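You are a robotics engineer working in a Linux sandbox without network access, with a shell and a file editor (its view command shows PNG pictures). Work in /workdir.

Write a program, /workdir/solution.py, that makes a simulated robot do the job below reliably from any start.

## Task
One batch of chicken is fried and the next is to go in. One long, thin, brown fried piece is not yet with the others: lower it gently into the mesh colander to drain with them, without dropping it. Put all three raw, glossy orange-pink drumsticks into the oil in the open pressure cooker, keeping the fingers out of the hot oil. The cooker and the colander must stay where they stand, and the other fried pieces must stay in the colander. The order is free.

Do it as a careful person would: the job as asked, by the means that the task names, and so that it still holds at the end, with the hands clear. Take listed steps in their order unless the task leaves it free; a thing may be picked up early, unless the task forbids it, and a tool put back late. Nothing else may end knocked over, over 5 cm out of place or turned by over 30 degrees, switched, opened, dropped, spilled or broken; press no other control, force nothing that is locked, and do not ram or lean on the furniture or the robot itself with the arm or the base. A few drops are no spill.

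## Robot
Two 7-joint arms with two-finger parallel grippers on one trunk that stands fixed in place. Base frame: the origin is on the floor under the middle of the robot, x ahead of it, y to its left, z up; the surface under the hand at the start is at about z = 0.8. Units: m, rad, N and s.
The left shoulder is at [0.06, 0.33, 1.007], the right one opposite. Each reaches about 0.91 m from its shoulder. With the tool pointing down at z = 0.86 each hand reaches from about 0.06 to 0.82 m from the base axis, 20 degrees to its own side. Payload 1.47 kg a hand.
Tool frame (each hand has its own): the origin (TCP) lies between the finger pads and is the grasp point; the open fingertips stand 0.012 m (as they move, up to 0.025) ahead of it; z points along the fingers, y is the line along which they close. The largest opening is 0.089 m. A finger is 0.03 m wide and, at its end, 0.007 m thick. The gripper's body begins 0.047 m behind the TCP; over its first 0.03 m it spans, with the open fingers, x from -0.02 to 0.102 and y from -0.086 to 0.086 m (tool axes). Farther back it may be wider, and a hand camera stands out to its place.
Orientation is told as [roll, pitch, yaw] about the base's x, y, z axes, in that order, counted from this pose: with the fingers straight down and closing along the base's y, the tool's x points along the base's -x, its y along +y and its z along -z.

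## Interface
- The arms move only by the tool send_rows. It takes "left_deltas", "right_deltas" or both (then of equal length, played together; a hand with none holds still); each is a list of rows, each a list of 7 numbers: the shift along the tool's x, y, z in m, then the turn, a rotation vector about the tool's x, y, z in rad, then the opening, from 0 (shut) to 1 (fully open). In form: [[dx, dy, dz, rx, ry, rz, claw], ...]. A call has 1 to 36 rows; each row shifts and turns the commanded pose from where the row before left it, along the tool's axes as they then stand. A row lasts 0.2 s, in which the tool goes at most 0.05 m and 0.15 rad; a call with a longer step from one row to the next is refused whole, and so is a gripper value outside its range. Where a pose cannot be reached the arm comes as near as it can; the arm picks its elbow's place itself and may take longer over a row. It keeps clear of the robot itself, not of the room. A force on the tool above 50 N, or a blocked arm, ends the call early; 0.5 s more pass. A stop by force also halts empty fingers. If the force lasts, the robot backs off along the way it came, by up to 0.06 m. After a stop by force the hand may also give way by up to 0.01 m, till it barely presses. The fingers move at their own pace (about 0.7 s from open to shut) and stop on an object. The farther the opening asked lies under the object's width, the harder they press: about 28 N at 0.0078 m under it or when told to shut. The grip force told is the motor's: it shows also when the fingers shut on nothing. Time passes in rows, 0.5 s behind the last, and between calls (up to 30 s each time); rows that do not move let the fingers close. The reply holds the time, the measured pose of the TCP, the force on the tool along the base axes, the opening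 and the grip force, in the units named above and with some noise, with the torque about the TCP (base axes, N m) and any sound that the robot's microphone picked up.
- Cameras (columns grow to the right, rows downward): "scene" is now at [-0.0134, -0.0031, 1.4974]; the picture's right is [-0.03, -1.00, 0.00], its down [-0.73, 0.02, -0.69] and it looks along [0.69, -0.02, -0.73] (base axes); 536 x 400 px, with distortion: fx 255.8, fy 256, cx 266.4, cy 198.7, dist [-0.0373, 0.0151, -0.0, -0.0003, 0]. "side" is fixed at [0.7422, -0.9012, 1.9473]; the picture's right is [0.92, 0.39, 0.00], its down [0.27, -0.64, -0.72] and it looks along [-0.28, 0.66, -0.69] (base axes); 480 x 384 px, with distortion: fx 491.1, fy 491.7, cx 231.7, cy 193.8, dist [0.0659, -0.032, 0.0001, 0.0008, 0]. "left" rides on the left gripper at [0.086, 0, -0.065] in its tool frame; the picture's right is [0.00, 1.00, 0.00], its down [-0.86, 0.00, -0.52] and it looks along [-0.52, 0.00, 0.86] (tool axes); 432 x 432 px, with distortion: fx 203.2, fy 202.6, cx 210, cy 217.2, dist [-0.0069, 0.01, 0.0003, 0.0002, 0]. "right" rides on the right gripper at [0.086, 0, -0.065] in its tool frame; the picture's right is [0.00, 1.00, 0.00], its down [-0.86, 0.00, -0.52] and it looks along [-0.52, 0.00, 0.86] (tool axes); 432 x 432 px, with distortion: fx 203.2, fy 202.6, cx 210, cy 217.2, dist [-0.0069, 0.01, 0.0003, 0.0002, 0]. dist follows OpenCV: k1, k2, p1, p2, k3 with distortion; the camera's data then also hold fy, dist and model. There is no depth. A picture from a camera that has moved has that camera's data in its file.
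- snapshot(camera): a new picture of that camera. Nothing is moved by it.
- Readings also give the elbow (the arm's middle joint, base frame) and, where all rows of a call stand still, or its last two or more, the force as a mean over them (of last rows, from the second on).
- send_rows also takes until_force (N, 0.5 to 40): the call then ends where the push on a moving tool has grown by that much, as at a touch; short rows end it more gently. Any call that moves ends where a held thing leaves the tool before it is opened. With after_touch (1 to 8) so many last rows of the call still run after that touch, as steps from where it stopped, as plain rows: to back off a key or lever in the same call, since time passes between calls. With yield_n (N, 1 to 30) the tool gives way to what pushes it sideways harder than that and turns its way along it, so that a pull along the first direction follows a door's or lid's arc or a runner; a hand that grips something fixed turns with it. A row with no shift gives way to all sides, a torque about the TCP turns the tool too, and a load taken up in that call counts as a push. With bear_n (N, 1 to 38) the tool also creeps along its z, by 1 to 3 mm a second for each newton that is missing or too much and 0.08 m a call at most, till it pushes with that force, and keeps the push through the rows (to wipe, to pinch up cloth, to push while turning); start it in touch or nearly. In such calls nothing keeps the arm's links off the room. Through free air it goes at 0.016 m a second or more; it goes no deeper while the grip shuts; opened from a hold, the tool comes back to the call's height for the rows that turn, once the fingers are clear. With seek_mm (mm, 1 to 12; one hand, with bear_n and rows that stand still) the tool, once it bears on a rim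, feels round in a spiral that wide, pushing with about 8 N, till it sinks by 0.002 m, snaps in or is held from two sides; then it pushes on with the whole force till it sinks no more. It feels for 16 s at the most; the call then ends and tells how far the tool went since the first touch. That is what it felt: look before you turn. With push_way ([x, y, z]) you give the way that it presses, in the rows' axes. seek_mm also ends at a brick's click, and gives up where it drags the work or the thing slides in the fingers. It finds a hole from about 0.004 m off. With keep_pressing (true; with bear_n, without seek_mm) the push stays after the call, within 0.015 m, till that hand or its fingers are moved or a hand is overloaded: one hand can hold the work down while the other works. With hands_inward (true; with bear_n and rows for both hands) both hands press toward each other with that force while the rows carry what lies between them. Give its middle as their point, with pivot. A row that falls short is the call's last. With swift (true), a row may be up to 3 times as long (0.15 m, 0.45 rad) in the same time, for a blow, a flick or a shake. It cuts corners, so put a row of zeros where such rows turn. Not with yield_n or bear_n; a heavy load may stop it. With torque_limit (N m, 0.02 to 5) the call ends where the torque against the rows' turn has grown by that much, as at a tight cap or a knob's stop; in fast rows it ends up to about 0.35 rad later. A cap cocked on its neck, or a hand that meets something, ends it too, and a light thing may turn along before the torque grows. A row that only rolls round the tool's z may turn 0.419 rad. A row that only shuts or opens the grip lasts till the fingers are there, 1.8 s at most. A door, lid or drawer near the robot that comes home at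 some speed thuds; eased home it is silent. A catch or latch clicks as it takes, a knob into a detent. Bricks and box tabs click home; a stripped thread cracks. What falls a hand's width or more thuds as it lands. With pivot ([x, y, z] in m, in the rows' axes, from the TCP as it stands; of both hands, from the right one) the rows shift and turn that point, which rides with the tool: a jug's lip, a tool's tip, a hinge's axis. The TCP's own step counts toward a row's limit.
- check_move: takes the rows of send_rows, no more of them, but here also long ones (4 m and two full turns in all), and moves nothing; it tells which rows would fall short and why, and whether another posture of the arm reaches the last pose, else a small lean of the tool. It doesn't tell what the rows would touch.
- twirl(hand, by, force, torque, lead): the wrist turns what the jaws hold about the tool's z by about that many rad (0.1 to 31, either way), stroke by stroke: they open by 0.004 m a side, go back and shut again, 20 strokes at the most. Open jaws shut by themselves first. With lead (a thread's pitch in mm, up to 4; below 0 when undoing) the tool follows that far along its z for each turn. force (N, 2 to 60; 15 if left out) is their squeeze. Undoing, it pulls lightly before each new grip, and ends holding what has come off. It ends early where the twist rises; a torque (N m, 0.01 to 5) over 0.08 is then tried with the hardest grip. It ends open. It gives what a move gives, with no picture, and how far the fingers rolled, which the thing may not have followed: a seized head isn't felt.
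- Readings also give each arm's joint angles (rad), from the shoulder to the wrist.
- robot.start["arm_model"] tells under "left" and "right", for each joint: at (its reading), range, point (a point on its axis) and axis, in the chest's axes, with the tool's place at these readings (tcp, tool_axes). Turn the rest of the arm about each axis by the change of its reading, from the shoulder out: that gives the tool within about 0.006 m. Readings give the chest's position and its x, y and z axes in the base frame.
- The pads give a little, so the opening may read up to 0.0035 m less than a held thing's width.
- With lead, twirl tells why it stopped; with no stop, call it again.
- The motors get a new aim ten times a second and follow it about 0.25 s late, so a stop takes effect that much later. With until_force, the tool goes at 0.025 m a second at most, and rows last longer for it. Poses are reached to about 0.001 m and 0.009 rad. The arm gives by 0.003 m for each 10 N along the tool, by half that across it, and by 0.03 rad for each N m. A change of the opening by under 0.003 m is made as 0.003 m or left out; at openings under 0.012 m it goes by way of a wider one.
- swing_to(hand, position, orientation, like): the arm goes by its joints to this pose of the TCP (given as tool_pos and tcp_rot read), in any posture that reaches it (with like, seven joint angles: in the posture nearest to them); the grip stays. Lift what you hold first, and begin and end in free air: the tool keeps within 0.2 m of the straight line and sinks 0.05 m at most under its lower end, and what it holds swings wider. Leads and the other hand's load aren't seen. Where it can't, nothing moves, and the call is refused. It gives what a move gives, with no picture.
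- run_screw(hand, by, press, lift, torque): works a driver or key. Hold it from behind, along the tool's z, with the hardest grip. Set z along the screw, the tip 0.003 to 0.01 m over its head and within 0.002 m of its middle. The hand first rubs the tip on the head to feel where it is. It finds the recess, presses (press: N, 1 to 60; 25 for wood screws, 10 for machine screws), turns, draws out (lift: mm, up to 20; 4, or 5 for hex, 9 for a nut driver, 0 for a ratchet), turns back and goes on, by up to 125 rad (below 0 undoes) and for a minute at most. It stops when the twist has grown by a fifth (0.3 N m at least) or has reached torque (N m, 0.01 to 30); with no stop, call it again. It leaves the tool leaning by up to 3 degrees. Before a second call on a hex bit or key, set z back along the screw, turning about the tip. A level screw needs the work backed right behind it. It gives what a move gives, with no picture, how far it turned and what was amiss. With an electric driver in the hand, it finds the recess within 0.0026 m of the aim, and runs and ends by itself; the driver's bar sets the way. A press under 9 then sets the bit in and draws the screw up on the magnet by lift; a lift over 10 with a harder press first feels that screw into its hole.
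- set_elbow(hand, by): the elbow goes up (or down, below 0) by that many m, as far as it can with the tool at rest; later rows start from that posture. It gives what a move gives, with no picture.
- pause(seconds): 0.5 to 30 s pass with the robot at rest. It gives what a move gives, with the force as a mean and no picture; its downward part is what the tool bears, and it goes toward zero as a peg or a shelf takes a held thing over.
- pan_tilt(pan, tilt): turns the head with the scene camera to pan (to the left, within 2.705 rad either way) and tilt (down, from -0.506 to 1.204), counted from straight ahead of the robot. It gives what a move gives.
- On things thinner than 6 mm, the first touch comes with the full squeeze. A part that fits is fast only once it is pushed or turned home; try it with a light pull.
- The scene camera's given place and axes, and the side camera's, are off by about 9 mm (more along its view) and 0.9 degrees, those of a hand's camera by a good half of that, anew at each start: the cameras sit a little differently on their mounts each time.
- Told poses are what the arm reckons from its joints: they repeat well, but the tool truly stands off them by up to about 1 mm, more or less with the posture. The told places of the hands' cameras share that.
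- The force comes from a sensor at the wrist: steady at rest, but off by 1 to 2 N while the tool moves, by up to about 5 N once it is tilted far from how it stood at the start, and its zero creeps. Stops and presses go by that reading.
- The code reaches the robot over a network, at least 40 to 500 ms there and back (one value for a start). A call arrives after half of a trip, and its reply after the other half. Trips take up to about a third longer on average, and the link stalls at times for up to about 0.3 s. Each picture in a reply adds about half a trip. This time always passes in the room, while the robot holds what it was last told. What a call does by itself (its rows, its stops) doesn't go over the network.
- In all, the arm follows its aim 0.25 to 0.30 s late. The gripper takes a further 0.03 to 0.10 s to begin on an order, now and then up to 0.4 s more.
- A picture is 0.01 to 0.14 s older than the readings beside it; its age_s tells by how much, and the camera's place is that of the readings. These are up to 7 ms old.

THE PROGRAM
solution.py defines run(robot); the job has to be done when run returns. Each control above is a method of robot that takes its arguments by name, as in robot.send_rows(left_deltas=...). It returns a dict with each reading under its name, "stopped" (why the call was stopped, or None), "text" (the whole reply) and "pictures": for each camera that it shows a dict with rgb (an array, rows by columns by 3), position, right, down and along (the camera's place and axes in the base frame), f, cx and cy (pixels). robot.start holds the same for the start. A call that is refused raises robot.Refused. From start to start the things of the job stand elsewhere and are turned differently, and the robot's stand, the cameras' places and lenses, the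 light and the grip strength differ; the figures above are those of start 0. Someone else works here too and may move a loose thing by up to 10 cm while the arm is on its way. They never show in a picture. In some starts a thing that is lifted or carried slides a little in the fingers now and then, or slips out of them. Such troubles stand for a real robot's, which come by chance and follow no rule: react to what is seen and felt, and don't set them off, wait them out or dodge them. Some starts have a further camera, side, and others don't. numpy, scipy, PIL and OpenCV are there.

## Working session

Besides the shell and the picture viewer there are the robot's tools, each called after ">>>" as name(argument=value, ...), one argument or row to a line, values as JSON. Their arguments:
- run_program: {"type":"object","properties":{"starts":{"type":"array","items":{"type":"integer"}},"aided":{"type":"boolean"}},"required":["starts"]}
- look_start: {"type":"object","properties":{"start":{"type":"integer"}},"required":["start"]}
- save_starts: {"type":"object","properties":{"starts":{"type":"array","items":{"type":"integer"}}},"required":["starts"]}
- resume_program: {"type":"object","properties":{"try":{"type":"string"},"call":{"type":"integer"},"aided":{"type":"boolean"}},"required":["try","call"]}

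Start 0 reads:
time_s: 0.0
left_tool_pos: [0.2879, 0.1407, 1.2729]
left_tcp_rot: [0.0, 0.0, 0.0]
left_force: [0.0, 0.0, 0.0]
left_ft_torque: [0.0, 0.0, 0.0]
left_finger_gap: 0.0888
left_gripper_force: 0.0
left_joint angles: [0.897, -0.363, -0.127, 1.473, -0.051, 2.026, -2.388]
left_elbow: [0.031, 0.377, 1.2992]
right_tool_pos: [0.3109, -0.0774, 1.2453]
right_tcp_rot: [0.0, 0.0, 0.0]
right_force: [0.0, 0.0, 0.0]
right_ft_torque: [0.0, 0.0, 0.0]
right_finger_gap: 0.0888
right_gripper_force: 0.0
right_joint angles: [0.709, -0.234, 0.061, 1.463, 0.016, 1.911, -2.368]
right_elbow: [0.045, -0.3391, 1.3039]
chest position: [0.0002, 0.0, 1.007]
chest axes: [[1.0, 0.0, 0.0], [0.0, 1.0, 0.0], [0.0, 0.0, 1.0]]
head pan, tilt: [-0.035, 0.815]
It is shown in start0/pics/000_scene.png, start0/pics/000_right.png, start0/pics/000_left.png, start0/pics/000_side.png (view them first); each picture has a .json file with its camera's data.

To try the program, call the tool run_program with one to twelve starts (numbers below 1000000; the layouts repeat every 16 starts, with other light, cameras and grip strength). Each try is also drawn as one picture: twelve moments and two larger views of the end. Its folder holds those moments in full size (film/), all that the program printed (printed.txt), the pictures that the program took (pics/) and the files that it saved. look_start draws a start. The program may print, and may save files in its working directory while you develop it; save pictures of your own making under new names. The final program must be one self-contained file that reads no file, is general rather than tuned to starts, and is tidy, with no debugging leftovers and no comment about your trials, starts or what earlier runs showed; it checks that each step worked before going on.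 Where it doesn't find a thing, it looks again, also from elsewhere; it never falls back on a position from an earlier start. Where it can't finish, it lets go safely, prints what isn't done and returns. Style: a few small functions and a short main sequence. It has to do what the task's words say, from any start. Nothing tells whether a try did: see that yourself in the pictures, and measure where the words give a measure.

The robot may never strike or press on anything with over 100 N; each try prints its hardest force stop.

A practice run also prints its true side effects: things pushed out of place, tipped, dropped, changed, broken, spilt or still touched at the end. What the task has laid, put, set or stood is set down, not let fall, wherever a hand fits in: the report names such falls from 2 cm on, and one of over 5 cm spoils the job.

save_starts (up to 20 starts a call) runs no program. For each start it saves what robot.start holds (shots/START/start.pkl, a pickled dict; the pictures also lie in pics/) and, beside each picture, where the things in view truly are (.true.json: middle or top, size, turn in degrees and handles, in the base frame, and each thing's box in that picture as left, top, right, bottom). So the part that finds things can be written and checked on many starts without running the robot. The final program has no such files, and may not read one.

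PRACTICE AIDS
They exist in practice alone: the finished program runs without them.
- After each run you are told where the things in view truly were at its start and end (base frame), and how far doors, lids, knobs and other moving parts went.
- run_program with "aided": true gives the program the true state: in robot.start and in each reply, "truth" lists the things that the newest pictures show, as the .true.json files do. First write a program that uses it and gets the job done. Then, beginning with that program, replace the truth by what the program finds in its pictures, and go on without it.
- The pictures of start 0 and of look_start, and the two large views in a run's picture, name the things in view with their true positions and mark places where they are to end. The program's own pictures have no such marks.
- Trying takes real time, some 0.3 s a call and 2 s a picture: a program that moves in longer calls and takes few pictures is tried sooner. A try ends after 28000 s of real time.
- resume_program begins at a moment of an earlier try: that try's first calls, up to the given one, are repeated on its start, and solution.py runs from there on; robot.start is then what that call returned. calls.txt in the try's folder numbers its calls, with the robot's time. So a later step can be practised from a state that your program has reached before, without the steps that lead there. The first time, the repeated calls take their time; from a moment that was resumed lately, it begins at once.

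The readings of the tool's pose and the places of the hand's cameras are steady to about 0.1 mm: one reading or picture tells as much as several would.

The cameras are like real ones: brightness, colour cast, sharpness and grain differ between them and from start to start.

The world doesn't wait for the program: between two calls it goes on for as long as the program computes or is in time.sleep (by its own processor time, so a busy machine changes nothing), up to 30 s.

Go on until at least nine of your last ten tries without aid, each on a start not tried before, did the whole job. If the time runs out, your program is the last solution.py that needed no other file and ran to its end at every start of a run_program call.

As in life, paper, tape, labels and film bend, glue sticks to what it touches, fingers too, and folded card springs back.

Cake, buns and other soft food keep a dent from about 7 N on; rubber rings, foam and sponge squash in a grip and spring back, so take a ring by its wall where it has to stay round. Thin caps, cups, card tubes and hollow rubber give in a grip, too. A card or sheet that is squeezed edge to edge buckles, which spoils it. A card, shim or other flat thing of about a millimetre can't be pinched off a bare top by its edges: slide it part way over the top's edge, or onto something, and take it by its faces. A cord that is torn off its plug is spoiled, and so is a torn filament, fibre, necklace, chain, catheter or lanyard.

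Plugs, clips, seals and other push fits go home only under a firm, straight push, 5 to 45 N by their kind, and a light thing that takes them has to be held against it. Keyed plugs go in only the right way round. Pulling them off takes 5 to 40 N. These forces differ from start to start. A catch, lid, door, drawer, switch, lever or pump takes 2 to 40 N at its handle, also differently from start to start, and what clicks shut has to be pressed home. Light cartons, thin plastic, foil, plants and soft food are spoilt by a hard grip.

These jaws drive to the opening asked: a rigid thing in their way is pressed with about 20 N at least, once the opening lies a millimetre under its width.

```bash
cd /workdir; ls -laR . | head -50; cat start0/pics/*.json; nproc; free -g; python3 -c "import cv2,scipy,numpy,sys;print(cv2.__version__,scipy.__version__,numpy.__version__,sys.version)"; pip list 2>/dev/null
```

```text
.:
total 16
drwxr-xr-x  4 agent agent 4096 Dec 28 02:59 .
drwxr-xr-x 22 root  root  4096 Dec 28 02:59 ..
drwxr-xr-x  2 agent agent 4096 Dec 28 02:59 pics
drwxr-xr-x  3 agent agent 4096 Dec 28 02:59 start0

./pics:
total 8
drwxr-xr-x 2 agent agent 4096 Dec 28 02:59 .
drwxr-xr-x 4 agent agent 4096 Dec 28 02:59 ..

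./start0:
total 12
drwxr-xr-x 3 agent agent 4096 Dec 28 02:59 .
drwxr-xr-x 4 agent agent 4096 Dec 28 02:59 ..
drwxr-xr-x 2 agent agent 4096 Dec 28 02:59 pics

./start0/pics:
total 1184
drwxr-xr-x 2 agent agent   4096 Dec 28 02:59 .
drwxr-xr-x 3 agent agent   4096 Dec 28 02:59 ..
-rw-r--r-- 1 agent agent    267 Jan  1  1970 000_left.json
-rw-r--r-- 1 agent agent 263288 Jan  1  1970 000_left.png
-rw-r--r-- 1 agent agent    272 Jan  1  1970 000_right.json
-rw-r--r-- 1 agent agent 298667 Jan  1  1970 000_right.png
-rw-r--r-- 1 agent agent    278 Jan  1  1970 000_scene.json
-rw-r--r-- 1 agent agent 351483 Jan  1  1970 000_scene.png
-rw-r--r-- 1 agent agent    274 Jan  1  1970 000_side.json
-rw-r--r-- 1 agent agent 269208 Jan  1  1970 000_side.png
{"position": [0.2019, 0.1413, 1.3376], "right": [0.0, 1.0, 0.001], "down": [0.8549, -0.0006, 0.5187], "along": [0.5187, 0.0009, -0.8549], "f": 203.2, "cx": 210.0, "cy": 217.2, "fy": 202.6, "dist": [-0.0069, 0.01, 0.0003, 0.0002, 0], "model": "radial", "age_s": 0.033}{"position": [0.2249, -0.078, 1.3101], "right": [-0.0008, 1.0, 0.0018], "down": [0.8551, -0.0003, 0.5185], "along": [0.5185, 0.0019, -0.8551], "f": 203.2, "cx": 210.0, "cy": 217.2, "fy": 202.6, "dist": [-0.0069, 0.01, 0.0003, 0.0002, 0], "model": "radial", "age_s": 0.031}{"position": [-0.0134, -0.0031, 1.4974], "right": [-0.0341, -0.9994, 0.0], "down": [-0.7271, 0.0248, -0.6861], "along": [0.6857, -0.0234, -0.7275], "f": 255.8, "cx": 266.4, "cy": 198.7, "fy": 256.0, "dist": [-0.0373, 0.0151, -0.0, -0.0003, 0], "model": "radial", "age_s": 0.044}{"position": [0.7422, -0.9012, 1.9473], "right": [0.921, 0.3895, 0.0], "down": [0.2696, -0.6374, -0.7218], "along": [-0.2812, 0.6648, -0.6921], "f": 491.1, "cx": 231.7, "cy": 193.8, "fy": 491.7, "dist": [0.0659, -0.032, 0.0001, 0.0008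, 0], "model": "radial", "age_s": 0.109}2
               total        used        free      shared  buff/cache   available
Mem:               3           0           3           0           0           3
Swap:              0           0           0
4.12.0 1.16.1 2.3.5 3.13.15 (main, Aug  5 2026, 12:25:43) [GCC 15.3.0]
```

View /workdir/start0/pics/000_scene.png

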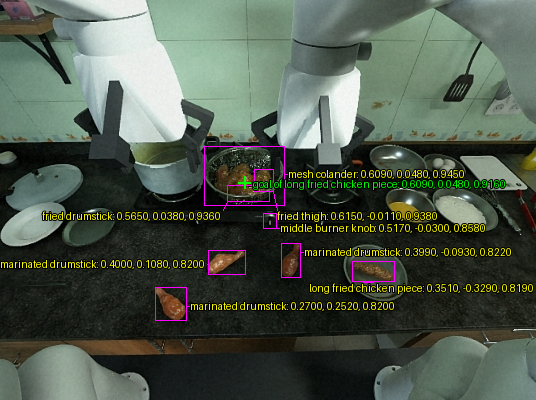

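View /workdir/start0/pics/000_right.png

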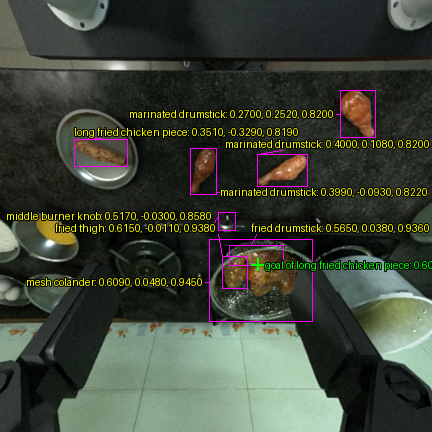

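View /workdir/start0/pics/000_left.png

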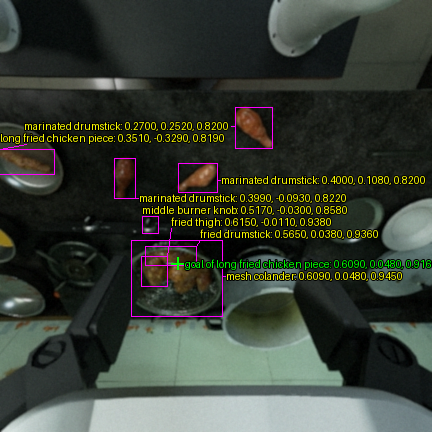

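View /workdir/start0/pics/000_side.png

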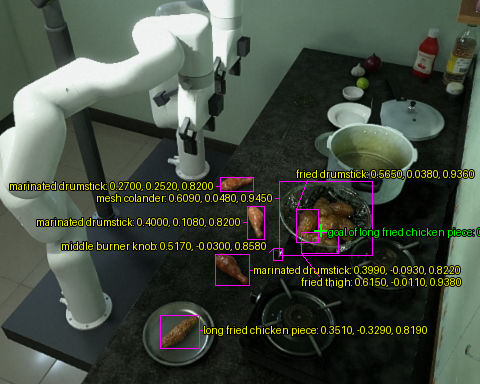

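>>> save_starts(
  starts=[0,1,2,3,4,5,6,7,8,9,10,11,12,13,14,15],
)

```text
shots/0: start.pkl, pics/000_scene.true.json, pics/000_right.true.json, pics/000_left.true.json, pics/000_side.true.json
shots/1: start.pkl, pics/000_scene.true.json, pics/000_right.true.json, pics/000_left.true.json, pics/000_side.true.json
shots/2: start.pkl, pics/000_scene.true.json, pics/000_right.true.json, pics/000_left.true.json, pics/000_side.true.json
shots/3: start.pkl, pics/000_scene.true.json, pics/000_right.true.json, pics/000_left.true.json, pics/000_side.true.json
shots/4: start.pkl, pics/000_scene.true.json, pics/000_right.true.json, pics/000_left.true.json, pics/000_side.true.json
shots/5: start.pkl, pics/000_scene.true.json, pics/000_right.true.json, pics/000_left.true.json, pics/000_side.true.json
shots/6: start.pkl, pics/000_scene.true.json, pics/000_right.true.json, pics/000_left.true.json, pics/000_side.true.json
shots/7: start.pkl, pics/000_scene.true.json, pics/000_right.true.json, pics/000_left.true.json, pics/000_side.true.json
shots/8: start.pkl, pics/000_scene.true.json, pics/000_right.true.json, pics/000_left.true.json, pics/000_side.true.json
shots/9: start.pkl, pics/000_scene.true.json, pics/000_right.true.json, pics/000_left.true.json, pics/000_side.true.json
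shots/10: start.pkl, pics/000_scene.true.json, pics/000_right.true.json, pics/000_left.true.json, pics/000_side.true.json
shots/11: start.pkl, pics/000_scene.true.json, pics/000_right.true.json, pics/000_left.true.json, pics/000_side.true.json
shots/12: start.pkl, pics/000_scene.true.json, pics/000_right.true.json, pics/000_left.true.json, pics/000_side.true.json
shots/13: start.pkl, pics/000_scene.true.json, pics/000_right.true.json, pics/000_left.true.json, pics/000_side.true.json
shots/14: start.pkl, pics/000_scene.true.json, pics/000_right.true.json, pics/000_left.true.json, pics/000_side.true.json
shots/15: start.pkl, pics/000_scene.true.json, pics/000_right.true.json, pics/000_left.true.json, pics/000_side.true.json
```

```bash
cd /workdir; ls -R shots/0; cat shots/0/pics/*.true.json; python3 -c "
import pickle,numpy as np
d=pickle.load(open('shots/0/start.pkl','rb'))
for k,v in d.items():
    if k=='pictures':
        for c,p in v.items(): print(c,{a:(b.shape if a=='rgb' else b) for a,b in p.items()})
    else: print(k,':',v)
"
```

```text
shots/0:
pics
start.pkl

shots/0/pics:
000_left.json
000_left.png
000_left.true.json
000_right.json
000_right.png
000_right.true.json
000_scene.json
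000_scene.png
000_scene.true.json
000_side.json
000_side.png
000_side.true.json
{"time_s": 0.0, "things": [{"name": "long fried chicken piece", "centre": [0.351, -0.329, 0.819], "size": [0.11, 0.064, 0.03], "yaw": -90.0, "tilt": 0, "foot_top_z": [0.804, 0.834], "box": [-1, 149, 54, 174]}, {"name": "colander", "top": [0.609, 0.048, 0.916], "size": [0.118, 0.118], "yaw": -90.0}, {"name": "marinated drumstick", "centre": [0.399, -0.093, 0.822], "size": [0.124, 0.049, 0.044], "yaw": -21.0, "tilt": 0, "foot_top_z": [0.8, 0.844], "box": [114, 158, 135, 198]}, {"name": "marinated drumstick", "centre": [0.27, 0.252, 0.82], "size": [0.121, 0.046, 0.039], "yaw": 49.0, "tilt": 0, "foot_top_z": [0.8, 0.839], "box": [235, 107, 272, 148]}, {"name": "marinated drumstick", "centre": [0.4, 0.108, 0.82], "size": [0.124, 0.048, 0.04], "yaw": -56.0, "tilt": 0, "foot_top_z": [0.8, 0.84], "box": [178, 163, 217, 192]}, {"name": "fried drumstick", "centre": [0.565, 0.038, 0.936], "size": [0.135, 0.053, 0.042], "yaw": -90.0, "tilt": 0, "foot_top_z": [0.914, 0.957], "box": [145, 246, 196, 265]}, {"name": "fried thigh", "centre": [0.615, -0.011, 0.938], "size": [0.064, 0.107, 0.047], "yaw": -90.0, "tilt": 0, "foot_top_z": [0.914, 0.962], "box": [141, 256, 167, 286]}, {"name": "middle burner knob", "centre": [0.517, -0.03, 0.858], "handles": [[0.506, -0.03, 0.858]], "moves": "turns", "axis": [-1.0, 0.03, 0.0], "pivot": [0.528, -0.03, 0.858], "now": -0.0, "shut_open": [0.0, 170.0], "box": [142, 216, 158, 233]}, {"name": "mesh colander", "centre": [0.609, 0.048, 0.945], "size": [0.244, 0.244, 0.101], "yaw": -90.0, "tilt": 0, "foot_top_z": [0.895, 0.996], "box": [131, 240, 222, 316]}]}{"time_s": 0.0, "things": [{"name": "long fried chicken piece", "centre": [0.351, -0.329, 0.819], "size": [0.11, 0.064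, 0.03], "yaw": -90.0, "tilt": 0, "foot_top_z": [0.804, 0.834], "box": [74, 139, 127, 166]}, {"name": "colander", "top": [0.609, 0.048, 0.916], "size": [0.118, 0.118], "yaw": -90.0}, {"name": "marinated drumstick", "centre": [0.399, -0.093, 0.822], "size": [0.124, 0.049, 0.044], "yaw": -21.0, "tilt": 0, "foot_top_z": [0.8, 0.844], "box": [190, 148, 216, 194]}, {"name": "marinated drumstick", "centre": [0.27, 0.252, 0.82], "size": [0.121, 0.046, 0.039], "yaw": 49.0, "tilt": 0, "foot_top_z": [0.8, 0.839], "box": [340, 90, 375, 137]}, {"name": "marinated drumstick", "centre": [0.4, 0.108, 0.82], "size": [0.124, 0.048, 0.04], "yaw": -56.0, "tilt": 0, "foot_top_z": [0.8, 0.84], "box": [257, 154, 307, 186]}, {"name": "fried drumstick", "centre": [0.565, 0.038, 0.936], "size": [0.135, 0.053, 0.042], "yaw": -90.0, "tilt": 0, "foot_top_z": [0.914, 0.957], "box": [229, 245, 283, 265]}, {"name": "fried thigh", "centre": [0.615, -0.011, 0.938], "size": [0.064, 0.107, 0.047], "yaw": -90.0, "tilt": 0, "foot_top_z": [0.914, 0.962], "box": [222, 256, 247, 288]}, {"name": "middle burner knob", "centre": [0.517, -0.03, 0.858], "handles": [[0.506, -0.03, 0.858]], "moves": "turns", "axis": [-1.0, 0.03, 0.0], "pivot": [0.528, -0.03, 0.858], "now": -0.0, "shut_open": [0.0, 170.0], "box": [218, 212, 235, 230]}, {"name": "mesh colander", "centre": [0.609, 0.048, 0.945], "size": [0.244, 0.244, 0.101], "yaw": -90.0, "tilt": 0, "foot_top_z": [0.895, 0.996], "box": [209, 239, 312, 321]}]}{"time_s": 0.0, "things": [{"name": "long fried chicken piece", "centre": [0.351, -0.329, 0.819], "size": [0.11, 0.064, 0.03], "yaw": -90.0, "tilt": 0, "foot_top_z": [0.804, 0.834], "box": [352, 261, 394, 281]}, {"name": "colander", "top": [0.609, 0.048, 0.916], "size": [0.118, 0.118], "yaw": -90.0}, {"name": "marinated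 drumstick", "centre": [0.399, -0.093, 0.822], "size": [0.124, 0.049, 0.044], "yaw": -21.0, "tilt": 0, "foot_top_z": [0.8, 0.844], "box": [281, 243, 300, 277]}, {"name": "marinated drumstick", "centre": [0.27, 0.252, 0.82], "size": [0.121, 0.046, 0.039], "yaw": 49.0, "tilt": 0, "foot_top_z": [0.8, 0.839], "box": [155, 287, 186, 320]}, {"name": "marinated drumstick", "centre": [0.4, 0.108, 0.82], "size": [0.124, 0.048, 0.04], "yaw": -56.0, "tilt": 0, "foot_top_z": [0.8, 0.84], "box": [208, 250, 245, 274]}, {"name": "fried drumstick", "centre": [0.565, 0.038, 0.936], "size": [0.135, 0.053, 0.042], "yaw": -90.0, "tilt": 0, "foot_top_z": [0.914, 0.957], "box": [227, 185, 269, 201]}, {"name": "fried thigh", "centre": [0.615, -0.011, 0.938], "size": [0.064, 0.107, 0.047], "yaw": -90.0, "tilt": 0, "foot_top_z": [0.914, 0.962], "box": [254, 169, 273, 191]}, {"name": "middle burner knob", "centre": [0.517, -0.03, 0.858], "handles": [[0.506, -0.03, 0.858]], "moves": "turns", "axis": [-1.0, 0.03, 0.0], "pivot": [0.528, -0.03, 0.858], "now": -0.0, "shut_open": [0.0, 170.0], "box": [263, 213, 276, 228]}, {"name": "mesh colander", "centre": [0.609, 0.048, 0.945], "size": [0.244, 0.244, 0.101], "yaw": -90.0, "tilt": 0, "foot_top_z": [0.895, 0.996], "box": [204, 146, 284, 205]}]}{"time_s": 0.0, "things": [{"name": "long fried chicken piece", "centre": [0.351, -0.329, 0.819], "size": [0.11, 0.064, 0.03], "yaw": -90.0, "tilt": 0, "foot_top_z": [0.804, 0.834], "box": [160, 315, 199, 348]}, {"name": "colander", "top": [0.609, 0.048, 0.916], "size": [0.118, 0.118], "yaw": -90.0}, {"name": "marinated drumstick", "centre": [0.399, -0.093, 0.822], "size": [0.124, 0.049, 0.044], "yaw": -21.0, "tilt": 0, "foot_top_z": [0.8, 0.844], "box": [215, 254, 249, 285]}, {"name": "marinated drumstick", "centre":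 [0.27, 0.252, 0.82], "size": [0.121, 0.046, 0.039], "yaw": 49.0, "tilt": 0, "foot_top_z": [0.8, 0.839], "box": [220, 177, 253, 191]}, {"name": "marinated drumstick", "centre": [0.4, 0.108, 0.82], "size": [0.124, 0.048, 0.04], "yaw": -56.0, "tilt": 0, "foot_top_z": [0.8, 0.84], "box": [247, 206, 264, 239]}, {"name": "fried drumstick", "centre": [0.565, 0.038, 0.936], "size": [0.135, 0.053, 0.042], "yaw": -90.0, "tilt": 0, "foot_top_z": [0.914, 0.957], "box": [296, 209, 318, 242]}, {"name": "fried thigh", "centre": [0.615, -0.011, 0.938], "size": [0.064, 0.107, 0.047], "yaw": -90.0, "tilt": 0, "foot_top_z": [0.914, 0.962], "box": [301, 232, 338, 253]}, {"name": "middle burner knob", "centre": [0.517, -0.03, 0.858], "handles": [[0.506, -0.03, 0.858]], "moves": "turns", "axis": [-1.0, 0.03, 0.0], "pivot": [0.528, -0.03, 0.858], "now": -0.0, "shut_open": [0.0, 170.0], "box": [273, 248, 282, 260]}, {"name": "mesh colander", "centre": [0.609, 0.048, 0.945], "size": [0.244, 0.244, 0.101], "yaw": -90.0, "tilt": 0, "foot_top_z": [0.895, 0.996], "box": [279, 181, 372, 255]}]}stopped : None
text : time_s: 0.0
left_tool_pos: [0.2879, 0.1407, 1.2729]
left_tcp_rot: [0.0, 0.0, 0.0]
left_force: [0.0, 0.0, 0.0]
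left_ft_torque: [0.0, 0.0, 0.0]
left_finger_gap: 0.0888
left_gripper_force: 0.0
left_joint angles: [0.897, -0.363, -0.127, 1.473, -0.051, 2.026, -2.388]
left_elbow: [0.031, 0.377, 1.2992]
right_tool_pos: [0.3109, -0.0774, 1.2453]
right_tcp_rot: [0.0, 0.0, 0.0]
right_force: [0.0, 0.0, 0.0]
right_ft_torque: [0.0, 0.0, 0.0]
right_finger_gap: 0.0888
right_gripper_force: 0.0
right_joint angles: [0.709, -0.234, 0.061, 1.463, 0.016, 1.911, -2.368]
right_elbow: [0.045, -0.3391, 1.3039]
chest position: [0.0002, 0.0, 1.007]
chest axes: [[1.0, 0.0, 0.0], [0.0, 1.0, 0.0], [0.0, 0.0, 1.0]]
head pan, tilt: [-0.035, 0.815]
time_s : 0.0
left_tool_pos : [0.2879, 0.1407, 1.2729]
left_tcp_rot : [0.0, 0.0, 0.0]
left_force : [0.0, 0.0, 0.0]
left_ft_torque : [0.0, 0.0, 0.0]
left_finger_gap : 0.0888
left_gripper_force : 0.0
left_joint angles : [0.897, -0.363, -0.127, 1.473, -0.051, 2.026, -2.388]
left_elbow : [0.031, 0.377, 1.2992]
right_tool_pos : [0.3109, -0.0774, 1.2453]
right_tcp_rot : [0.0, 0.0, 0.0]
right_force : [0.0, 0.0, 0.0]
right_ft_torque : [0.0, 0.0, 0.0]
right_finger_gap : 0.0888
right_gripper_force : 0.0
right_joint angles : [0.709, -0.234, 0.061, 1.463, 0.016, 1.911, -2.368]
right_elbow : [0.045, -0.3391, 1.3039]
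chest position : [0.0002, 0.0, 1.007]
chest axes : [[1.0, 0.0, 0.0], [0.0, 1.0, 0.0], [0.0, 0.0, 1.0]]
head pan, tilt : [-0.035, 0.815]
scene {'position': array([-0.0134, -0.0031,  1.4974]), 'right': array([-0.0341, -0.9994,  0.    ]), 'down': array([-0.7271,  0.0248, -0.6861]), 'along': array([ 0.6857, -0.0234, -0.7275]), 'f': 255.8, 'cx': 266.4, 'cy': 198.7, 'fy': 256.0, 'dist': array([-0.0373,  0.0151, -0.    , -0.0003,  0.    ]), 'model': 'radial', 'age_s': 0.044, 'rgb': (400, 536, 3)}
right {'position': array([ 0.2249, -0.078 ,  1.3101]), 'right': array([-8.0e-04,  1.0e+00,  1.8e-03]), 'down': array([ 8.551e-01, -3.000e-04,  5.185e-01]), 'along': array([ 0.5185,  0.0019, -0.8551]), 'f': 203.2, 'cx': 210.0, 'cy': 217.2, 'fy': 202.6, 'dist': array([-0.0069,  0.01  ,  0.0003,  0.0002,  0.    ]), 'model': 'radial', 'age_s': 0.031, 'rgb': (432, 432, 3)}
left {'position': array([0.2019, 0.1413, 1.3376]), 'right': array([0.   , 1.   , 0.001]), 'down': array([ 8.549e-01, -6.000e-04,  5.187e-01]), 'along': array([ 0.5187,  0.0009, -0.8549]), 'f': 203.2, 'cx': 210.0, 'cy': 217.2, 'fy': 202.6, 'dist': array([-0.0069,  0.01  ,  0.0003,  0.0002,  0.    ]), 'model': 'radial', 'age_s': 0.033, 'rgb': (432, 432, 3)}
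side {'position': array([ 0.7422, -0.9012,  1.9473]), 'right': array([0.921 , 0.3895, 0.    ]), 'down': array([ 0.2696, -0.6374, -0.7218]), 'along': array([-0.2812,  0.6648, -0.6921]), 'f': 491.1, 'cx': 231.7, 'cy': 193.8, 'fy': 491.7, 'dist': array([ 0.0659, -0.032 ,  0.0001,  0.0008,  0.    ]), 'model': 'radial', 'age_s': 0.109, 'rgb': (384, 480, 3)}
arm_model : {'left': {'at': [0.89692, -0.3625, -0.12741, 1.47393, -0.05044, 2.02633, -2.38691], 'range': [[-3.05433, 3.05433], [-2.02458, 2.05949], [-3.05433, 3.05433], [-0.05236, 3.15905], [-3.05433, 3.05433], [-1.65806, 3.10669], [-3.05433, 3.05433]], 'point': [[0.06, 0.33, 0.0], [0.06, 0.33, 0.0], [-0.0048, 0.4112, 0.274], [0.0308, 0.3773, 0.2924], [0.2324, 0.1927, 0.5128], [0.2324, 0.1927, 0.5128], [0.2878, 0.1405, 0.4158]], 'axis': [[0.0, 0.0, -1.0], [0.7814, 0.624, 0.0], [0.2213, -0.2771, -0.935], [0.7009, 0.7118, -0.0451], [-0.6534, 0.6156, -0.4405], [0.6856, 0.7279, 0.0002], [-0.0006, 0.0003, 1.0]], 'slides': [False, False, False, False, False, False, False], 'tcp': [0.2879, 0.1405, 0.266], 'tool_axes': [[-1.0, 0.0007, -0.0006], [0.0007, 1.0, -0.0003], [0.0006, -0.0003, -1.0]]}, 'right': {'at': [0.70948, -0.23387, 0.06056, 1.46241, 0.01501, 1.91201, -2.36806], 'range': [[-3.05433, 3.05433], [-2.02458, 2.05949], [-3.05433, 3.05433], [-0.05236, 3.15905], [-3.05433, 3.05433], [-1.65806, 3.10669], [-3.05433, 3.05433]], 'point': [[0.06, -0.33, 0.0], [0.06, -0.33, 0.0], [0.0085, -0.3742, 0.285], [0.0451, -0.3386, 0.2972], [0.2566, -0.1305, 0.485], [0.2566, -0.1305, 0.485], [0.311, -0.0774, 0.388]], 'axis': [[0.0, 0.0, 1.0], [-0.6514, 0.7587, 0.0], [-0.1759, -0.151, 0.9728], [-0.695, 0.7189, -0.014], [0.6741, 0.6582, 0.3352], [-0.6986, 0.7155, 0.0], [0.0005, 0.0005, -1.0]], 'slides': [False, False, False, False, False, False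, False], 'tcp': [0.311, -0.0773, 0.2382], 'tool_axes': [[-1.0, 0.0, -0.0005], [0.0, 1.0, 0.0005], [0.0005, 0.0005, -1.0]]}}
```

```bash
cd /workdir; cat > summ.py <<'E'
import pickle,json,glob,sys,numpy as np
for s in map(int,sys.argv[1:]):
    d=pickle.load(open(f'shots/{s}/start.pkl','rb'))
    print('==',s,d['left_tool_pos'],d['left_tcp_rot'],d['right_tool_pos'],d['right_tcp_rot'],d['head pan, tilt'],d['chest position'],list(d['pictures']), [ (p['rgb'].shape[:2],round(p['f'])) for p in d['pictures'].values()])
    seen={}
    for f in glob.glob(f'shots/{s}/pics/*.true.json'):
        for t in json.load(open(f))['things']:
            seen[(t['name'],str(t.get('centre',t.get('top'))))]=t
    for k in sorted(seen):
        t=seen[k]; print('   ',t['name'],t.get('centre',t.get('top')),t.get('size'),t.get('yaw'),t.get('tilt'),t.get('foot_top_z'))
E
python3 summ.py $(seq 0 15)
```

```text
== 0 [0.2879, 0.1407, 1.2729] [0.0, 0.0, 0.0] [0.3109, -0.0774, 1.2453] [0.0, 0.0, 0.0] [-0.035, 0.815] [0.0002, 0.0, 1.007] ['scene', 'right', 'left', 'side'] [((400, 536), 256), ((432, 432), 203), ((432, 432), 203), ((384, 480), 491)]
    colander [0.609, 0.048, 0.916] [0.118, 0.118] -90.0 None None
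    fried drumstick [0.565, 0.038, 0.936] [0.135, 0.053, 0.042] -90.0 0 [0.914, 0.957]
    fried thigh [0.615, -0.011, 0.938] [0.064, 0.107, 0.047] -90.0 0 [0.914, 0.962]
    long fried chicken piece [0.351, -0.329, 0.819] [0.11, 0.064, 0.03] -90.0 0 [0.804, 0.834]
    marinated drumstick [0.27, 0.252, 0.82] [0.121, 0.046, 0.039] 49.0 0 [0.8, 0.839]
    marinated drumstick [0.399, -0.093, 0.822] [0.124, 0.049, 0.044] -21.0 0 [0.8, 0.844]
    marinated drumstick [0.4, 0.108, 0.82] [0.124, 0.048, 0.04] -56.0 0 [0.8, 0.84]
    mesh colander [0.609, 0.048, 0.945] [0.244, 0.244, 0.101] -90.0 0 [0.895, 0.996]
    middle burner knob [0.517, -0.03, 0.858] None None None None
== 1 [0.2814, 0.1539, 1.3168] [0.0, -0.003, 0.0] [0.3066, -0.093, 1.2447] [0.0, 0.0, 0.0] [-0.061, 0.902] [0.0, 0.0001, 1.0069] ['scene', 'right', 'left', 'side'] [((400, 536), 240), ((432, 432), 203), ((432, 432), 203), ((384, 480), 348)]
    colander [0.609, 0.048, 0.916] [0.118, 0.118] -90.0 None None
    fried drumstick [0.565, 0.038, 0.936] [0.135, 0.053, 0.042] -90.0 0 [0.914, 0.957]
    fried thigh [0.615, -0.011, 0.938] [0.064, 0.107, 0.047] -90.0 0 [0.914, 0.962]
    long fried chicken piece [0.351, -0.264, 0.819] [0.11, 0.064, 0.03] -90.0 0 [0.804, 0.834]
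    marinated drumstick [0.253, 0.324, 0.822] [0.124, 0.049, 0.044] -38.0 0 [0.8, 0.844]
    marinated drumstick [0.357, -0.051, 0.82] [0.124, 0.048, 0.04] 157.0 0 [0.8, 0.84]
    marinated drumstick [0.412, 0.106, 0.82] [0.121, 0.046, 0.039] -130.0 0 [0.8, 0.839]
    mesh colander [0.609, 0.048, 0.945] [0.244, 0.244, 0.101] -90.0 0 [0.895, 0.996]
    middle burner knob [0.517, -0.03, 0.858] None None None None
    right burner knob [0.511, -0.193, 0.858] None None None None
== 2 [0.3622, 0.151, 1.2446] [0.002, 0.0, 0.0] [0.2975, -0.1179, 1.2913] [0.002, 0.0, 0.0] [0.126, 0.833] [-0.0003, -0.0, 1.0071] ['scene', 'right', 'left', 'side'] [((400, 536), 289), ((432, 432), 203), ((432, 432), 203), ((384, 480), 359)]
    colander [0.609, -0.052, 0.916] [0.118, 0.118] -90.0 None None
    fried drumstick [0.565, -0.062, 0.936] [0.135, 0.053, 0.042] -90.0 0 [0.914, 0.957]
    fried thigh [0.594, 0.005, 0.943] [0.074, 0.063, 0.056] -90.0 0 [0.914, 0.971]
    left burner knob [0.525, 0.1, 0.858] None None None None
    long fried chicken piece [0.351, -0.311, 0.819] [0.11, 0.064, 0.03] -90.0 0 [0.804, 0.834]
    marinated drumstick [0.299, 0.079, 0.82] [0.121, 0.046, 0.039] -112.0 0 [0.8, 0.839]
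    marinated drumstick [0.323, -0.062, 0.82] [0.124, 0.048, 0.04] 173.0 0 [0.8, 0.84]
    marinated drumstick [0.381, 0.352, 0.822] [0.124, 0.049, 0.044] -106.0 0 [0.8, 0.844]
    mesh colander [0.609, -0.052, 0.945] [0.244, 0.244, 0.101] -90.0 0 [0.895, 0.996]
    pan support [0.65, 0.189, 0.912] [0.208, 0.208, 0.035] -87.0 0 [0.895, 0.93]
    pressure cooker [0.664, 0.253, 0.993] [0.463, 0.251, 0.125] -83.0 0 [0.93, 1.055]
    small fried chicken piece [0.642, 0.023, 0.944] [0.042, 0.069, 0.049] -89.0 8 [0.915, 0.972]
== 3 [0.3321, 0.2074, 1.2793] [0.0, 0.0, -0.002] [0.3161, -0.0506, 1.2655] [-0.002, 0.002, 0.0] [0.183, 0.916] [0.0, -0.0001, 1.0069] ['scene', 'right', 'left', 'side'] [((400, 536), 235), ((432, 432), 203), ((432, 432), 203), ((384, 480), 456)]
    colander [0.609, -0.052, 0.916] [0.118, 0.118] -90.0 None None
    cooker [0.672, 0.19, 0.935] [0.161, 0.161] -83.0 None None
    fried drumstick [0.565, -0.062, 0.936] [0.135, 0.053, 0.042] -90.0 0 [0.914, 0.957]
    fried thigh [0.594, 0.005, 0.943] [0.074, 0.063, 0.056] -90.0 0 [0.914, 0.971]
    fried thigh [0.615, -0.111, 0.938] [0.064, 0.107, 0.047] -90.0 0 [0.914, 0.962]
    long fried chicken piece [0.351, -0.158, 0.819] [0.11, 0.064, 0.03] -90.0 0 [0.804, 0.834]
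    marinated drumstick [0.262, 0.126, 0.82] [0.124, 0.048, 0.04] -179.0 0 [0.8, 0.84]
    marinated drumstick [0.308, 0.315, 0.82] [0.121, 0.046, 0.039] -129.0 0 [0.8, 0.839]
    marinated drumstick [0.426, 0.198, 0.822] [0.124, 0.049, 0.044] -1.0 0 [0.8, 0.844]
    mesh colander [0.609, -0.052, 0.945] [0.244, 0.244, 0.101] -90.0 0 [0.895, 0.996]
    pressure cooker [0.664, 0.253, 0.993] [0.463, 0.251, 0.125] -83.0 0 [0.93, 1.055]
== 4 [0.3332, 0.2057, 1.2812] [0.003, 0.0, 0.0] [0.3029, -0.1043, 1.2794] [-0.002, 0.0, 0.0] [-0.086, 0.787] [-0.0, -0.0, 1.0069] ['scene', 'right', 'left', 'side'] [((400, 536), 249), ((432, 432), 203), ((432, 432), 203), ((384, 480), 376)]
    colander [0.609, -0.002, 0.916] [0.118, 0.118] -90.0 None None
    cooker [0.672, 0.24, 0.935] [0.161, 0.161] -83.0 None None
    fried drumstick [0.565, -0.012, 0.936] [0.135, 0.053, 0.042] -90.0 0 [0.914, 0.957]
    long fried chicken piece [0.351, -0.336, 0.819] [0.11, 0.064, 0.03] -90.0 0 [0.804, 0.834]
    marinated drumstick [0.271, 0.309, 0.82] [0.121, 0.046, 0.039] -87.0 0 [0.8, 0.839]
    marinated drumstick [0.307, -0.046, 0.82] [0.124, 0.048, 0.04] 147.0 0 [0.8, 0.84]
    marinated drumstick [0.341, 0.094, 0.822] [0.124, 0.049, 0.044] 38.0 0 [0.8, 0.844]
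    pressure cooker [0.664, 0.303, 0.993] [0.463, 0.251, 0.125] -83.0 0 [0.93, 1.055]
== 5 [0.2923, 0.2605, 1.245] [0.0, 0.0, 0.0] [0.3186, 0.0279, 1.2674] [0.0, 0.002, 0.0] [0.55, 0.834] [0.0001, -0.0002, 1.0068] ['scene', 'right', 'left', 'side'] [((400, 536), 223), ((432, 432), 203), ((432, 432), 203), ((384, 480), 523)]
    colander [0.609, 0.048, 0.916] [0.118, 0.118] -90.0 None None
    fried drumstick [0.565, 0.038, 0.936] [0.135, 0.053, 0.042] -90.0 0 [0.914, 0.957]
    fried thigh [0.594, 0.105, 0.943] [0.074, 0.063, 0.056] -90.0 0 [0.914, 0.971]
    fried thigh [0.615, -0.011, 0.938] [0.064, 0.107, 0.047] -90.0 0 [0.914, 0.962]
    long fried chicken piece [0.351, -0.051, 0.819] [0.11, 0.064, 0.03] -90.0 0 [0.804, 0.834]
    marinated drumstick [0.238, 0.379, 0.82] [0.121, 0.046, 0.039] -152.0 0 [0.8, 0.839]
    marinated drumstick [0.334, 0.245, 0.82] [0.124, 0.048, 0.04] -23.0 0 [0.8, 0.84]
    marinated drumstick [0.399, 0.421, 0.822] [0.124, 0.049, 0.044] -66.0 0 [0.8, 0.844]
    mesh colander [0.609, 0.048, 0.945] [0.244, 0.244, 0.101] -90.0 0 [0.895, 0.996]
== 6 [0.2522, 0.1971, 1.3206] [0.002, 0.0, 0.0] [0.31, -0.082, 1.2921] [0.0, 0.0, 0.0] [0.264, 0.737] [-0.0002, 0.0001, 1.0069] ['scene', 'right', 'left', 'side'] [((400, 536), 210), ((432, 432), 203), ((432, 432), 203), ((384, 480), 435)]
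    colander [0.609, -0.052, 0.916] [0.118, 0.118] -90.0 None None
    cooker [0.672, 0.19, 0.935] [0.161, 0.161] -83.0 None None
    fried drumstick [0.565, -0.062, 0.936] [0.135, 0.053, 0.042] -90.0 0 [0.914, 0.957]
    long fried chicken piece [0.351, -0.184, 0.819] [0.11, 0.064, 0.03] -90.0 0 [0.804, 0.834]
    marinated drumstick [0.261, 0.3, 0.82] [0.121, 0.046, 0.039] 32.0 0 [0.8, 0.839]
    marinated drumstick [0.351, 0.09, 0.82] [0.124, 0.048, 0.04] -62.0 0 [0.8, 0.84]
    marinated drumstick [0.428, 0.313, 0.822] [0.124, 0.049, 0.044] -84.0 0 [0.8, 0.844]
== 7 [0.338, 0.1969, 1.2449] [-0.002, 0.002, -0.001] [0.309, -0.0844, 1.2455] [0.0, -0.002, 0.002] [0.258, 0.775] [0.0002, -0.0, 1.007] ['scene', 'right', 'left', 'side'] [((400, 536), 228), ((432, 432), 203), ((432, 432), 203), ((384, 480), 422)]
    colander [0.609, -0.052, 0.916] [0.118, 0.118] -90.0 None None
    fried drumstick [0.565, -0.062, 0.936] [0.135, 0.053, 0.042] -90.0 0 [0.914, 0.957]
    fried drumstick [0.631, -0.053, 0.938] [0.108, 0.08, 0.046] -90.0 0 [0.914, 0.961]
    fried thigh [0.594, 0.005, 0.943] [0.074, 0.063, 0.056] -90.0 0 [0.914, 0.971]
    fried thigh [0.615, -0.111, 0.938] [0.064, 0.107, 0.047] -90.0 0 [0.914, 0.962]
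    left burner knob [0.525, 0.1, 0.858] None None None None
    long fried chicken piece [0.351, -0.099, 0.819] [0.11, 0.064, 0.03] -90.0 0 [0.804, 0.834]
    marinated drumstick [0.287, 0.321, 0.82] [0.121, 0.046, 0.039] 29.0 0 [0.8, 0.839]
    marinated drumstick [0.387, 0.158, 0.82] [0.124, 0.048, 0.04] 96.0 0 [0.8, 0.84]
    marinated drumstick [0.421, 0.313, 0.822] [0.124, 0.049, 0.044] -105.0 0 [0.8, 0.844]
    mesh colander [0.609, -0.052, 0.945] [0.244, 0.244, 0.101] -90.0 0 [0.895, 0.996]
    middle burner knob [0.517, -0.13, 0.858] None None None None
    pressure cooker [0.664, 0.253, 0.993] [0.463, 0.251, 0.125] -83.0 0 [0.93, 1.055]
    steel plate [0.35, -0.104, 0.811] [0.182, 0.173, 0.022] -90.0 0 [0.8, 0.822]
== 8 [0.3548, 0.1665, 1.2453] [0.0, 0.0, 0.0] [0.3669, -0.137, 1.2453] [0.0, 0.0, 0.0] [-0.11, 0.881] [-0.0, 0.0, 1.007] ['scene', 'right', 'left', 'side'] [((400, 536), 271), ((432, 432), 203), ((432, 432), 203), ((384, 480), 430)]
    colander [0.609, -0.002, 0.916] [0.118, 0.118] -90.0 None None
    cooker [0.672, 0.24, 0.935] [0.161, 0.161] -83.0 None None
    fried drumstick [0.565, -0.012, 0.936] [0.135, 0.053, 0.042] -90.0 0 [0.914, 0.957]
    fried drumstick [0.631, -0.003, 0.938] [0.108, 0.08, 0.046] -90.0 0 [0.914, 0.961]
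    fried thigh [0.594, 0.055, 0.943] [0.074, 0.063, 0.056] -90.0 0 [0.914, 0.971]
    fried thigh [0.615, -0.061, 0.938] [0.064, 0.107, 0.047] -90.0 0 [0.914, 0.962]
    left burner knob [0.525, 0.15, 0.858] None None None None
    long fried chicken piece [0.351, -0.333, 0.819] [0.11, 0.064, 0.03] -90.0 0 [0.804, 0.834]
    marinated drumstick [0.253, 0.263, 0.82] [0.121, 0.046, 0.039] -167.0 0 [0.8, 0.839]
    marinated drumstick [0.369, 0.217, 0.822] [0.124, 0.049, 0.044] -82.0 0 [0.8, 0.844]
    marinated drumstick [0.436, -0.023, 0.82] [0.124, 0.048, 0.04] -75.0 0 [0.8, 0.84]
    mesh colander [0.609, -0.002, 0.945] [0.244, 0.244, 0.101] -90.0 0 [0.895, 0.996]
    middle burner knob [0.517, -0.08, 0.858] None None None None
    pressure cooker [0.664, 0.303, 0.993] [0.463, 0.251, 0.125] -83.0 0 [0.93, 1.055]
    right burner knob [0.511, -0.243, 0.858] None None None None
    small fried chicken piece [0.642, 0.073, 0.944] [0.042, 0.069, 0.049] -89.0 8 [0.915, 0.972]
== 9 [0.2938, 0.259, 1.2947] [0.0, 0.0, 0.0] [0.317, -0.0463, 1.2785] [0.0, 0.0, 0.0] [0.297, 0.915] [-0.0, 0.0001, 1.0071] ['scene', 'right', 'left', 'side'] [((400, 536), 237), ((432, 432), 203), ((432, 432), 203), ((384, 480), 412)]
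    colander [0.609, -0.002, 0.916] [0.118, 0.118] -90.0 None None
    cooker [0.672, 0.24, 0.935] [0.161, 0.161] -83.0 None None
    fried drumstick [0.565, -0.012, 0.936] [0.135, 0.053, 0.042] -90.0 0 [0.914, 0.957]
    fried thigh [0.594, 0.055, 0.943] [0.074, 0.063, 0.056] -90.0 0 [0.914, 0.971]
    long fried chicken piece [0.351, -0.093, 0.819] [0.11, 0.064, 0.03] -90.0 0 [0.804, 0.834]
    marinated drumstick [0.248, 0.355, 0.82] [0.121, 0.046, 0.039] 113.0 0 [0.8, 0.839]
    marinated drumstick [0.368, 0.422, 0.822] [0.124, 0.049, 0.044] -91.0 0 [0.8, 0.844]
    marinated drumstick [0.401, 0.095, 0.82] [0.124, 0.048, 0.04] 178.0 0 [0.8, 0.84]
    mesh colander [0.609, -0.002, 0.945] [0.244, 0.244, 0.101] -90.0 0 [0.895, 0.996]
== 10 [0.3561, 0.1632, 1.2444] [0.0, 0.003, 0.005] [0.3006, -0.1112, 1.3064] [0.0, 0.0, -0.002] [0.04, 0.948] [0.0001, 0.0001, 1.007] ['scene', 'right', 'left', 'side'] [((400, 536), 246), ((432, 432), 203), ((432, 432), 203), ((384, 480), 336)]
    colander [0.609, 0.048, 0.916] [0.118, 0.118] -90.0 None None
    cooker [0.672, 0.29, 0.935] [0.161, 0.161] -83.0 None None
    fried drumstick [0.565, 0.038, 0.936] [0.135, 0.053, 0.042] -90.0 0 [0.914, 0.957]
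    fried drumstick [0.631, 0.047, 0.938] [0.108, 0.08, 0.046] -90.0 0 [0.914, 0.961]
    fried thigh [0.594, 0.105, 0.943] [0.074, 0.063, 0.056] -90.0 0 [0.914, 0.971]
    fried thigh [0.615, -0.011, 0.938] [0.064, 0.107, 0.047] -90.0 0 [0.914, 0.962]
    left burner knob [0.525, 0.2, 0.858] None None None None
    long fried chicken piece [0.351, -0.356, 0.819] [0.11, 0.064, 0.03] -90.0 0 [0.804, 0.834]
    marinated drumstick [0.211, 0.118, 0.822] [0.124, 0.049, 0.044] -90.0 0 [0.8, 0.844]
    marinated drumstick [0.411, -0.042, 0.82] [0.124, 0.048, 0.04] 11.0 0 [0.8, 0.84]
    marinated drumstick [0.425, 0.283, 0.82] [0.121, 0.046, 0.039] -164.0 0 [0.8, 0.839]
    mesh colander [0.609, 0.048, 0.945] [0.244, 0.244, 0.101] -90.0 0 [0.895, 0.996]
    pressure cooker [0.664, 0.353, 0.993] [0.463, 0.251, 0.125] -83.0 0 [0.93, 1.055]
    small fried chicken piece [0.642, 0.123, 0.944] [0.042, 0.069, 0.049] -89.0 8 [0.915, 0.972]
== 11 [0.2304, 0.2226, 1.3173] [0.0, 0.002, 0.0] [0.3203, 0.0059, 1.2451] [0.0, 0.0, 0.0] [0.33, 0.747] [0.0001, 0.0, 1.0069] ['scene', 'right', 'left', 'side'] [((400, 536), 230), ((432, 432), 203), ((432, 432), 203), ((384, 480), 335)]
    colander [0.609, 0.048, 0.916] [0.118, 0.118] -90.0 None None
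    fried drumstick [0.565, 0.038, 0.936] [0.135, 0.053, 0.042] -90.0 0 [0.914, 0.957]
    fried drumstick [0.631, 0.047, 0.938] [0.108, 0.08, 0.046] -90.0 0 [0.914, 0.961]
    fried thigh [0.594, 0.105, 0.943] [0.074, 0.063, 0.056] -90.0 0 [0.914, 0.971]
    fried thigh [0.615, -0.011, 0.938] [0.064, 0.107, 0.047] -90.0 0 [0.914, 0.962]
    long fried chicken piece [0.351, -0.009, 0.819] [0.11, 0.064, 0.03] -90.0 0 [0.804, 0.834]
    marinated drumstick [0.229, 0.487, 0.82] [0.121, 0.046, 0.039] 82.0 0 [0.8, 0.839]
    marinated drumstick [0.345, 0.169, 0.82] [0.124, 0.048, 0.04] -128.0 0 [0.8, 0.84]
    marinated drumstick [0.395, 0.415, 0.822] [0.124, 0.049, 0.044] -158.0 0 [0.8, 0.844]
    mesh colander [0.609, 0.048, 0.945] [0.244, 0.244, 0.101] -90.0 0 [0.895, 0.996]
    middle burner knob [0.517, -0.03, 0.858] None None None None
    steel plate [0.35, -0.014, 0.811] [0.182, 0.173, 0.022] -90.0 0 [0.8, 0.822]
== 12 [0.3252, 0.2183, 1.2452] [0.0, -0.002, 0.0] [0.3113, -0.0758, 1.2449] [-0.002, -0.002, 0.0] [0.403, 0.864] [-0.0003, -0.0001, 1.007] ['scene', 'right', 'left', 'side'] [((400, 536), 236), ((432, 432), 203), ((432, 432), 203), ((384, 480), 523)]
    colander [0.609, -0.002, 0.916] [0.118, 0.118] -90.0 None None
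    cooker [0.672, 0.24, 0.935] [0.161, 0.161] -83.0 None None
    fried drumstick [0.565, -0.012, 0.936] [0.135, 0.053, 0.042] -90.0 0 [0.914, 0.957]
    fried thigh [0.594, 0.055, 0.943] [0.074, 0.063, 0.056] -90.0 0 [0.914, 0.971]
    fried thigh [0.615, -0.061, 0.938] [0.064, 0.107, 0.047] -90.0 0 [0.914, 0.962]
    left burner knob [0.525, 0.15, 0.858] None None None None
    long fried chicken piece [0.351, -0.175, 0.819] [0.11, 0.064, 0.03] -90.0 0 [0.804, 0.834]
    marinated drumstick [0.239, 0.226, 0.82] [0.121, 0.046, 0.039] 92.0 0 [0.8, 0.839]
    marinated drumstick [0.319, -0.002, 0.82] [0.124, 0.048, 0.04] -71.0 0 [0.8, 0.84]
    marinated drumstick [0.389, 0.392, 0.822] [0.124, 0.049, 0.044] -13.0 0 [0.8, 0.844]
    mesh colander [0.609, -0.002, 0.945] [0.244, 0.244, 0.101] -90.0 0 [0.895, 0.996]
    middle burner knob [0.517, -0.08, 0.858] None None None None
    pressure cooker [0.664, 0.303, 0.993] [0.463, 0.251, 0.125] -83.0 0 [0.93, 1.055]
== 13 [0.2719, 0.282, 1.2452] [0.0, 0.0, 0.0] [0.3187, -0.0379, 1.2706] [-0.002, 0.0, -0.002] [0.241, 0.869] [0.0001, 0.0001, 1.0067] ['scene', 'right', 'left', 'side'] [((400, 536), 256), ((432, 432), 203), ((432, 432), 203), ((384, 480), 470)]
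    colander [0.609, 0.048, 0.916] [0.118, 0.118] -90.0 None None
    cooker [0.672, 0.29, 0.935] [0.161, 0.161] -83.0 None None
    fried drumstick [0.565, 0.038, 0.936] [0.135, 0.053, 0.042] -90.0 0 [0.914, 0.957]
    fried thigh [0.615, -0.011, 0.938] [0.064, 0.107, 0.047] -90.0 0 [0.914, 0.962]
    long fried chicken piece [0.351, -0.092, 0.819] [0.11, 0.064, 0.03] -90.0 0 [0.804, 0.834]
    marinated drumstick [0.269, 0.421, 0.82] [0.121, 0.046, 0.039] -28.0 0 [0.8, 0.839]
    marinated drumstick [0.302, 0.098, 0.82] [0.124, 0.048, 0.04] 173.0 0 [0.8, 0.84]
    marinated drumstick [0.454, 0.391, 0.822] [0.124, 0.049, 0.044] 22.0 0 [0.8, 0.844]
    mesh colander [0.609, 0.048, 0.945] [0.244, 0.244, 0.101] -90.0 0 [0.895, 0.996]
== 14 [0.2485, 0.2016, 1.329] [0.0, 0.0, -0.002] [0.313, -0.0676, 1.2689] [0.0, 0.0, 0.0] [0.154, 0.899] [-0.0001, -0.0, 1.007] ['scene', 'right', 'left', 'side'] [((400, 536), 243), ((432, 432), 203), ((432, 432), 203), ((384, 480), 523)]
    colander [0.609, -0.002, 0.916] [0.118, 0.118] -90.0 None None
    cooker [0.672, 0.24, 0.935] [0.161, 0.161] -83.0 None None
    fried drumstick [0.565, -0.012, 0.936] [0.135, 0.053, 0.042] -90.0 0 [0.914, 0.957]
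    fried thigh [0.594, 0.055, 0.943] [0.074, 0.063, 0.056] -90.0 0 [0.914, 0.971]
    fried thigh [0.615, -0.061, 0.938] [0.064, 0.107, 0.047] -90.0 0 [0.914, 0.962]
    long fried chicken piece [0.269, -0.225, 0.819] [0.11, 0.064, 0.03] -90.0 0 [0.804, 0.834]
    marinated drumstick [0.241, 0.376, 0.82] [0.121, 0.046, 0.039] -5.0 0 [0.8, 0.839]
    marinated drumstick [0.391, 0.146, 0.82] [0.124, 0.048, 0.04] 166.0 0 [0.8, 0.84]
    marinated drumstick [0.423, 0.306, 0.822] [0.124, 0.049, 0.044] -50.0 0 [0.8, 0.844]
    mesh colander [0.609, -0.002, 0.945] [0.244, 0.244, 0.101] -90.0 0 [0.895, 0.996]
== 15 [0.2841, 0.1474, 1.2837] [-0.002, -0.002, -0.002] [0.372, -0.1214, 1.2457] [0.002, -0.002, 0.0] [0.059, 0.937] [-0.0, 0.0001, 1.0069] ['scene', 'right', 'left', 'side'] [((400, 536), 214), ((432, 432), 203), ((432, 432), 203), ((384, 480), 374)]
    colander [0.609, -0.002, 0.916] [0.118, 0.118] -90.0 None None
    fried drumstick [0.565, -0.012, 0.936] [0.135, 0.053, 0.042] -90.0 0 [0.914, 0.957]
    fried drumstick [0.631, -0.003, 0.938] [0.108, 0.08, 0.046] -90.0 0 [0.914, 0.961]
    fried thigh [0.594, 0.055, 0.943] [0.074, 0.063, 0.056] -90.0 0 [0.914, 0.971]
    fried thigh [0.615, -0.061, 0.938] [0.064, 0.107, 0.047] -90.0 0 [0.914, 0.962]
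    long fried chicken piece [0.351, -0.328, 0.819] [0.11, 0.064, 0.03] -90.0 0 [0.804, 0.834]
    marinated drumstick [0.301, -0.084, 0.82] [0.124, 0.048, 0.04] -163.0 0 [0.8, 0.84]
    marinated drumstick [0.316, 0.299, 0.82] [0.121, 0.046, 0.039] -101.0 0 [0.8, 0.839]
    marinated drumstick [0.365, 0.152, 0.822] [0.124, 0.049, 0.044] 147.0 0 [0.8, 0.844]
    mesh colander [0.609, -0.002, 0.945] [0.244, 0.244, 0.101] -90.0 0 [0.895, 0.996]
    middle burner knob [0.517, -0.08, 0.858] None None None None
    right burner knob [0.511, -0.243, 0.858] None None None None
    small fried chicken piece [0.642, 0.073, 0.944] [0.042, 0.069, 0.049] -89.0 8 [0.915, 0.972]
```

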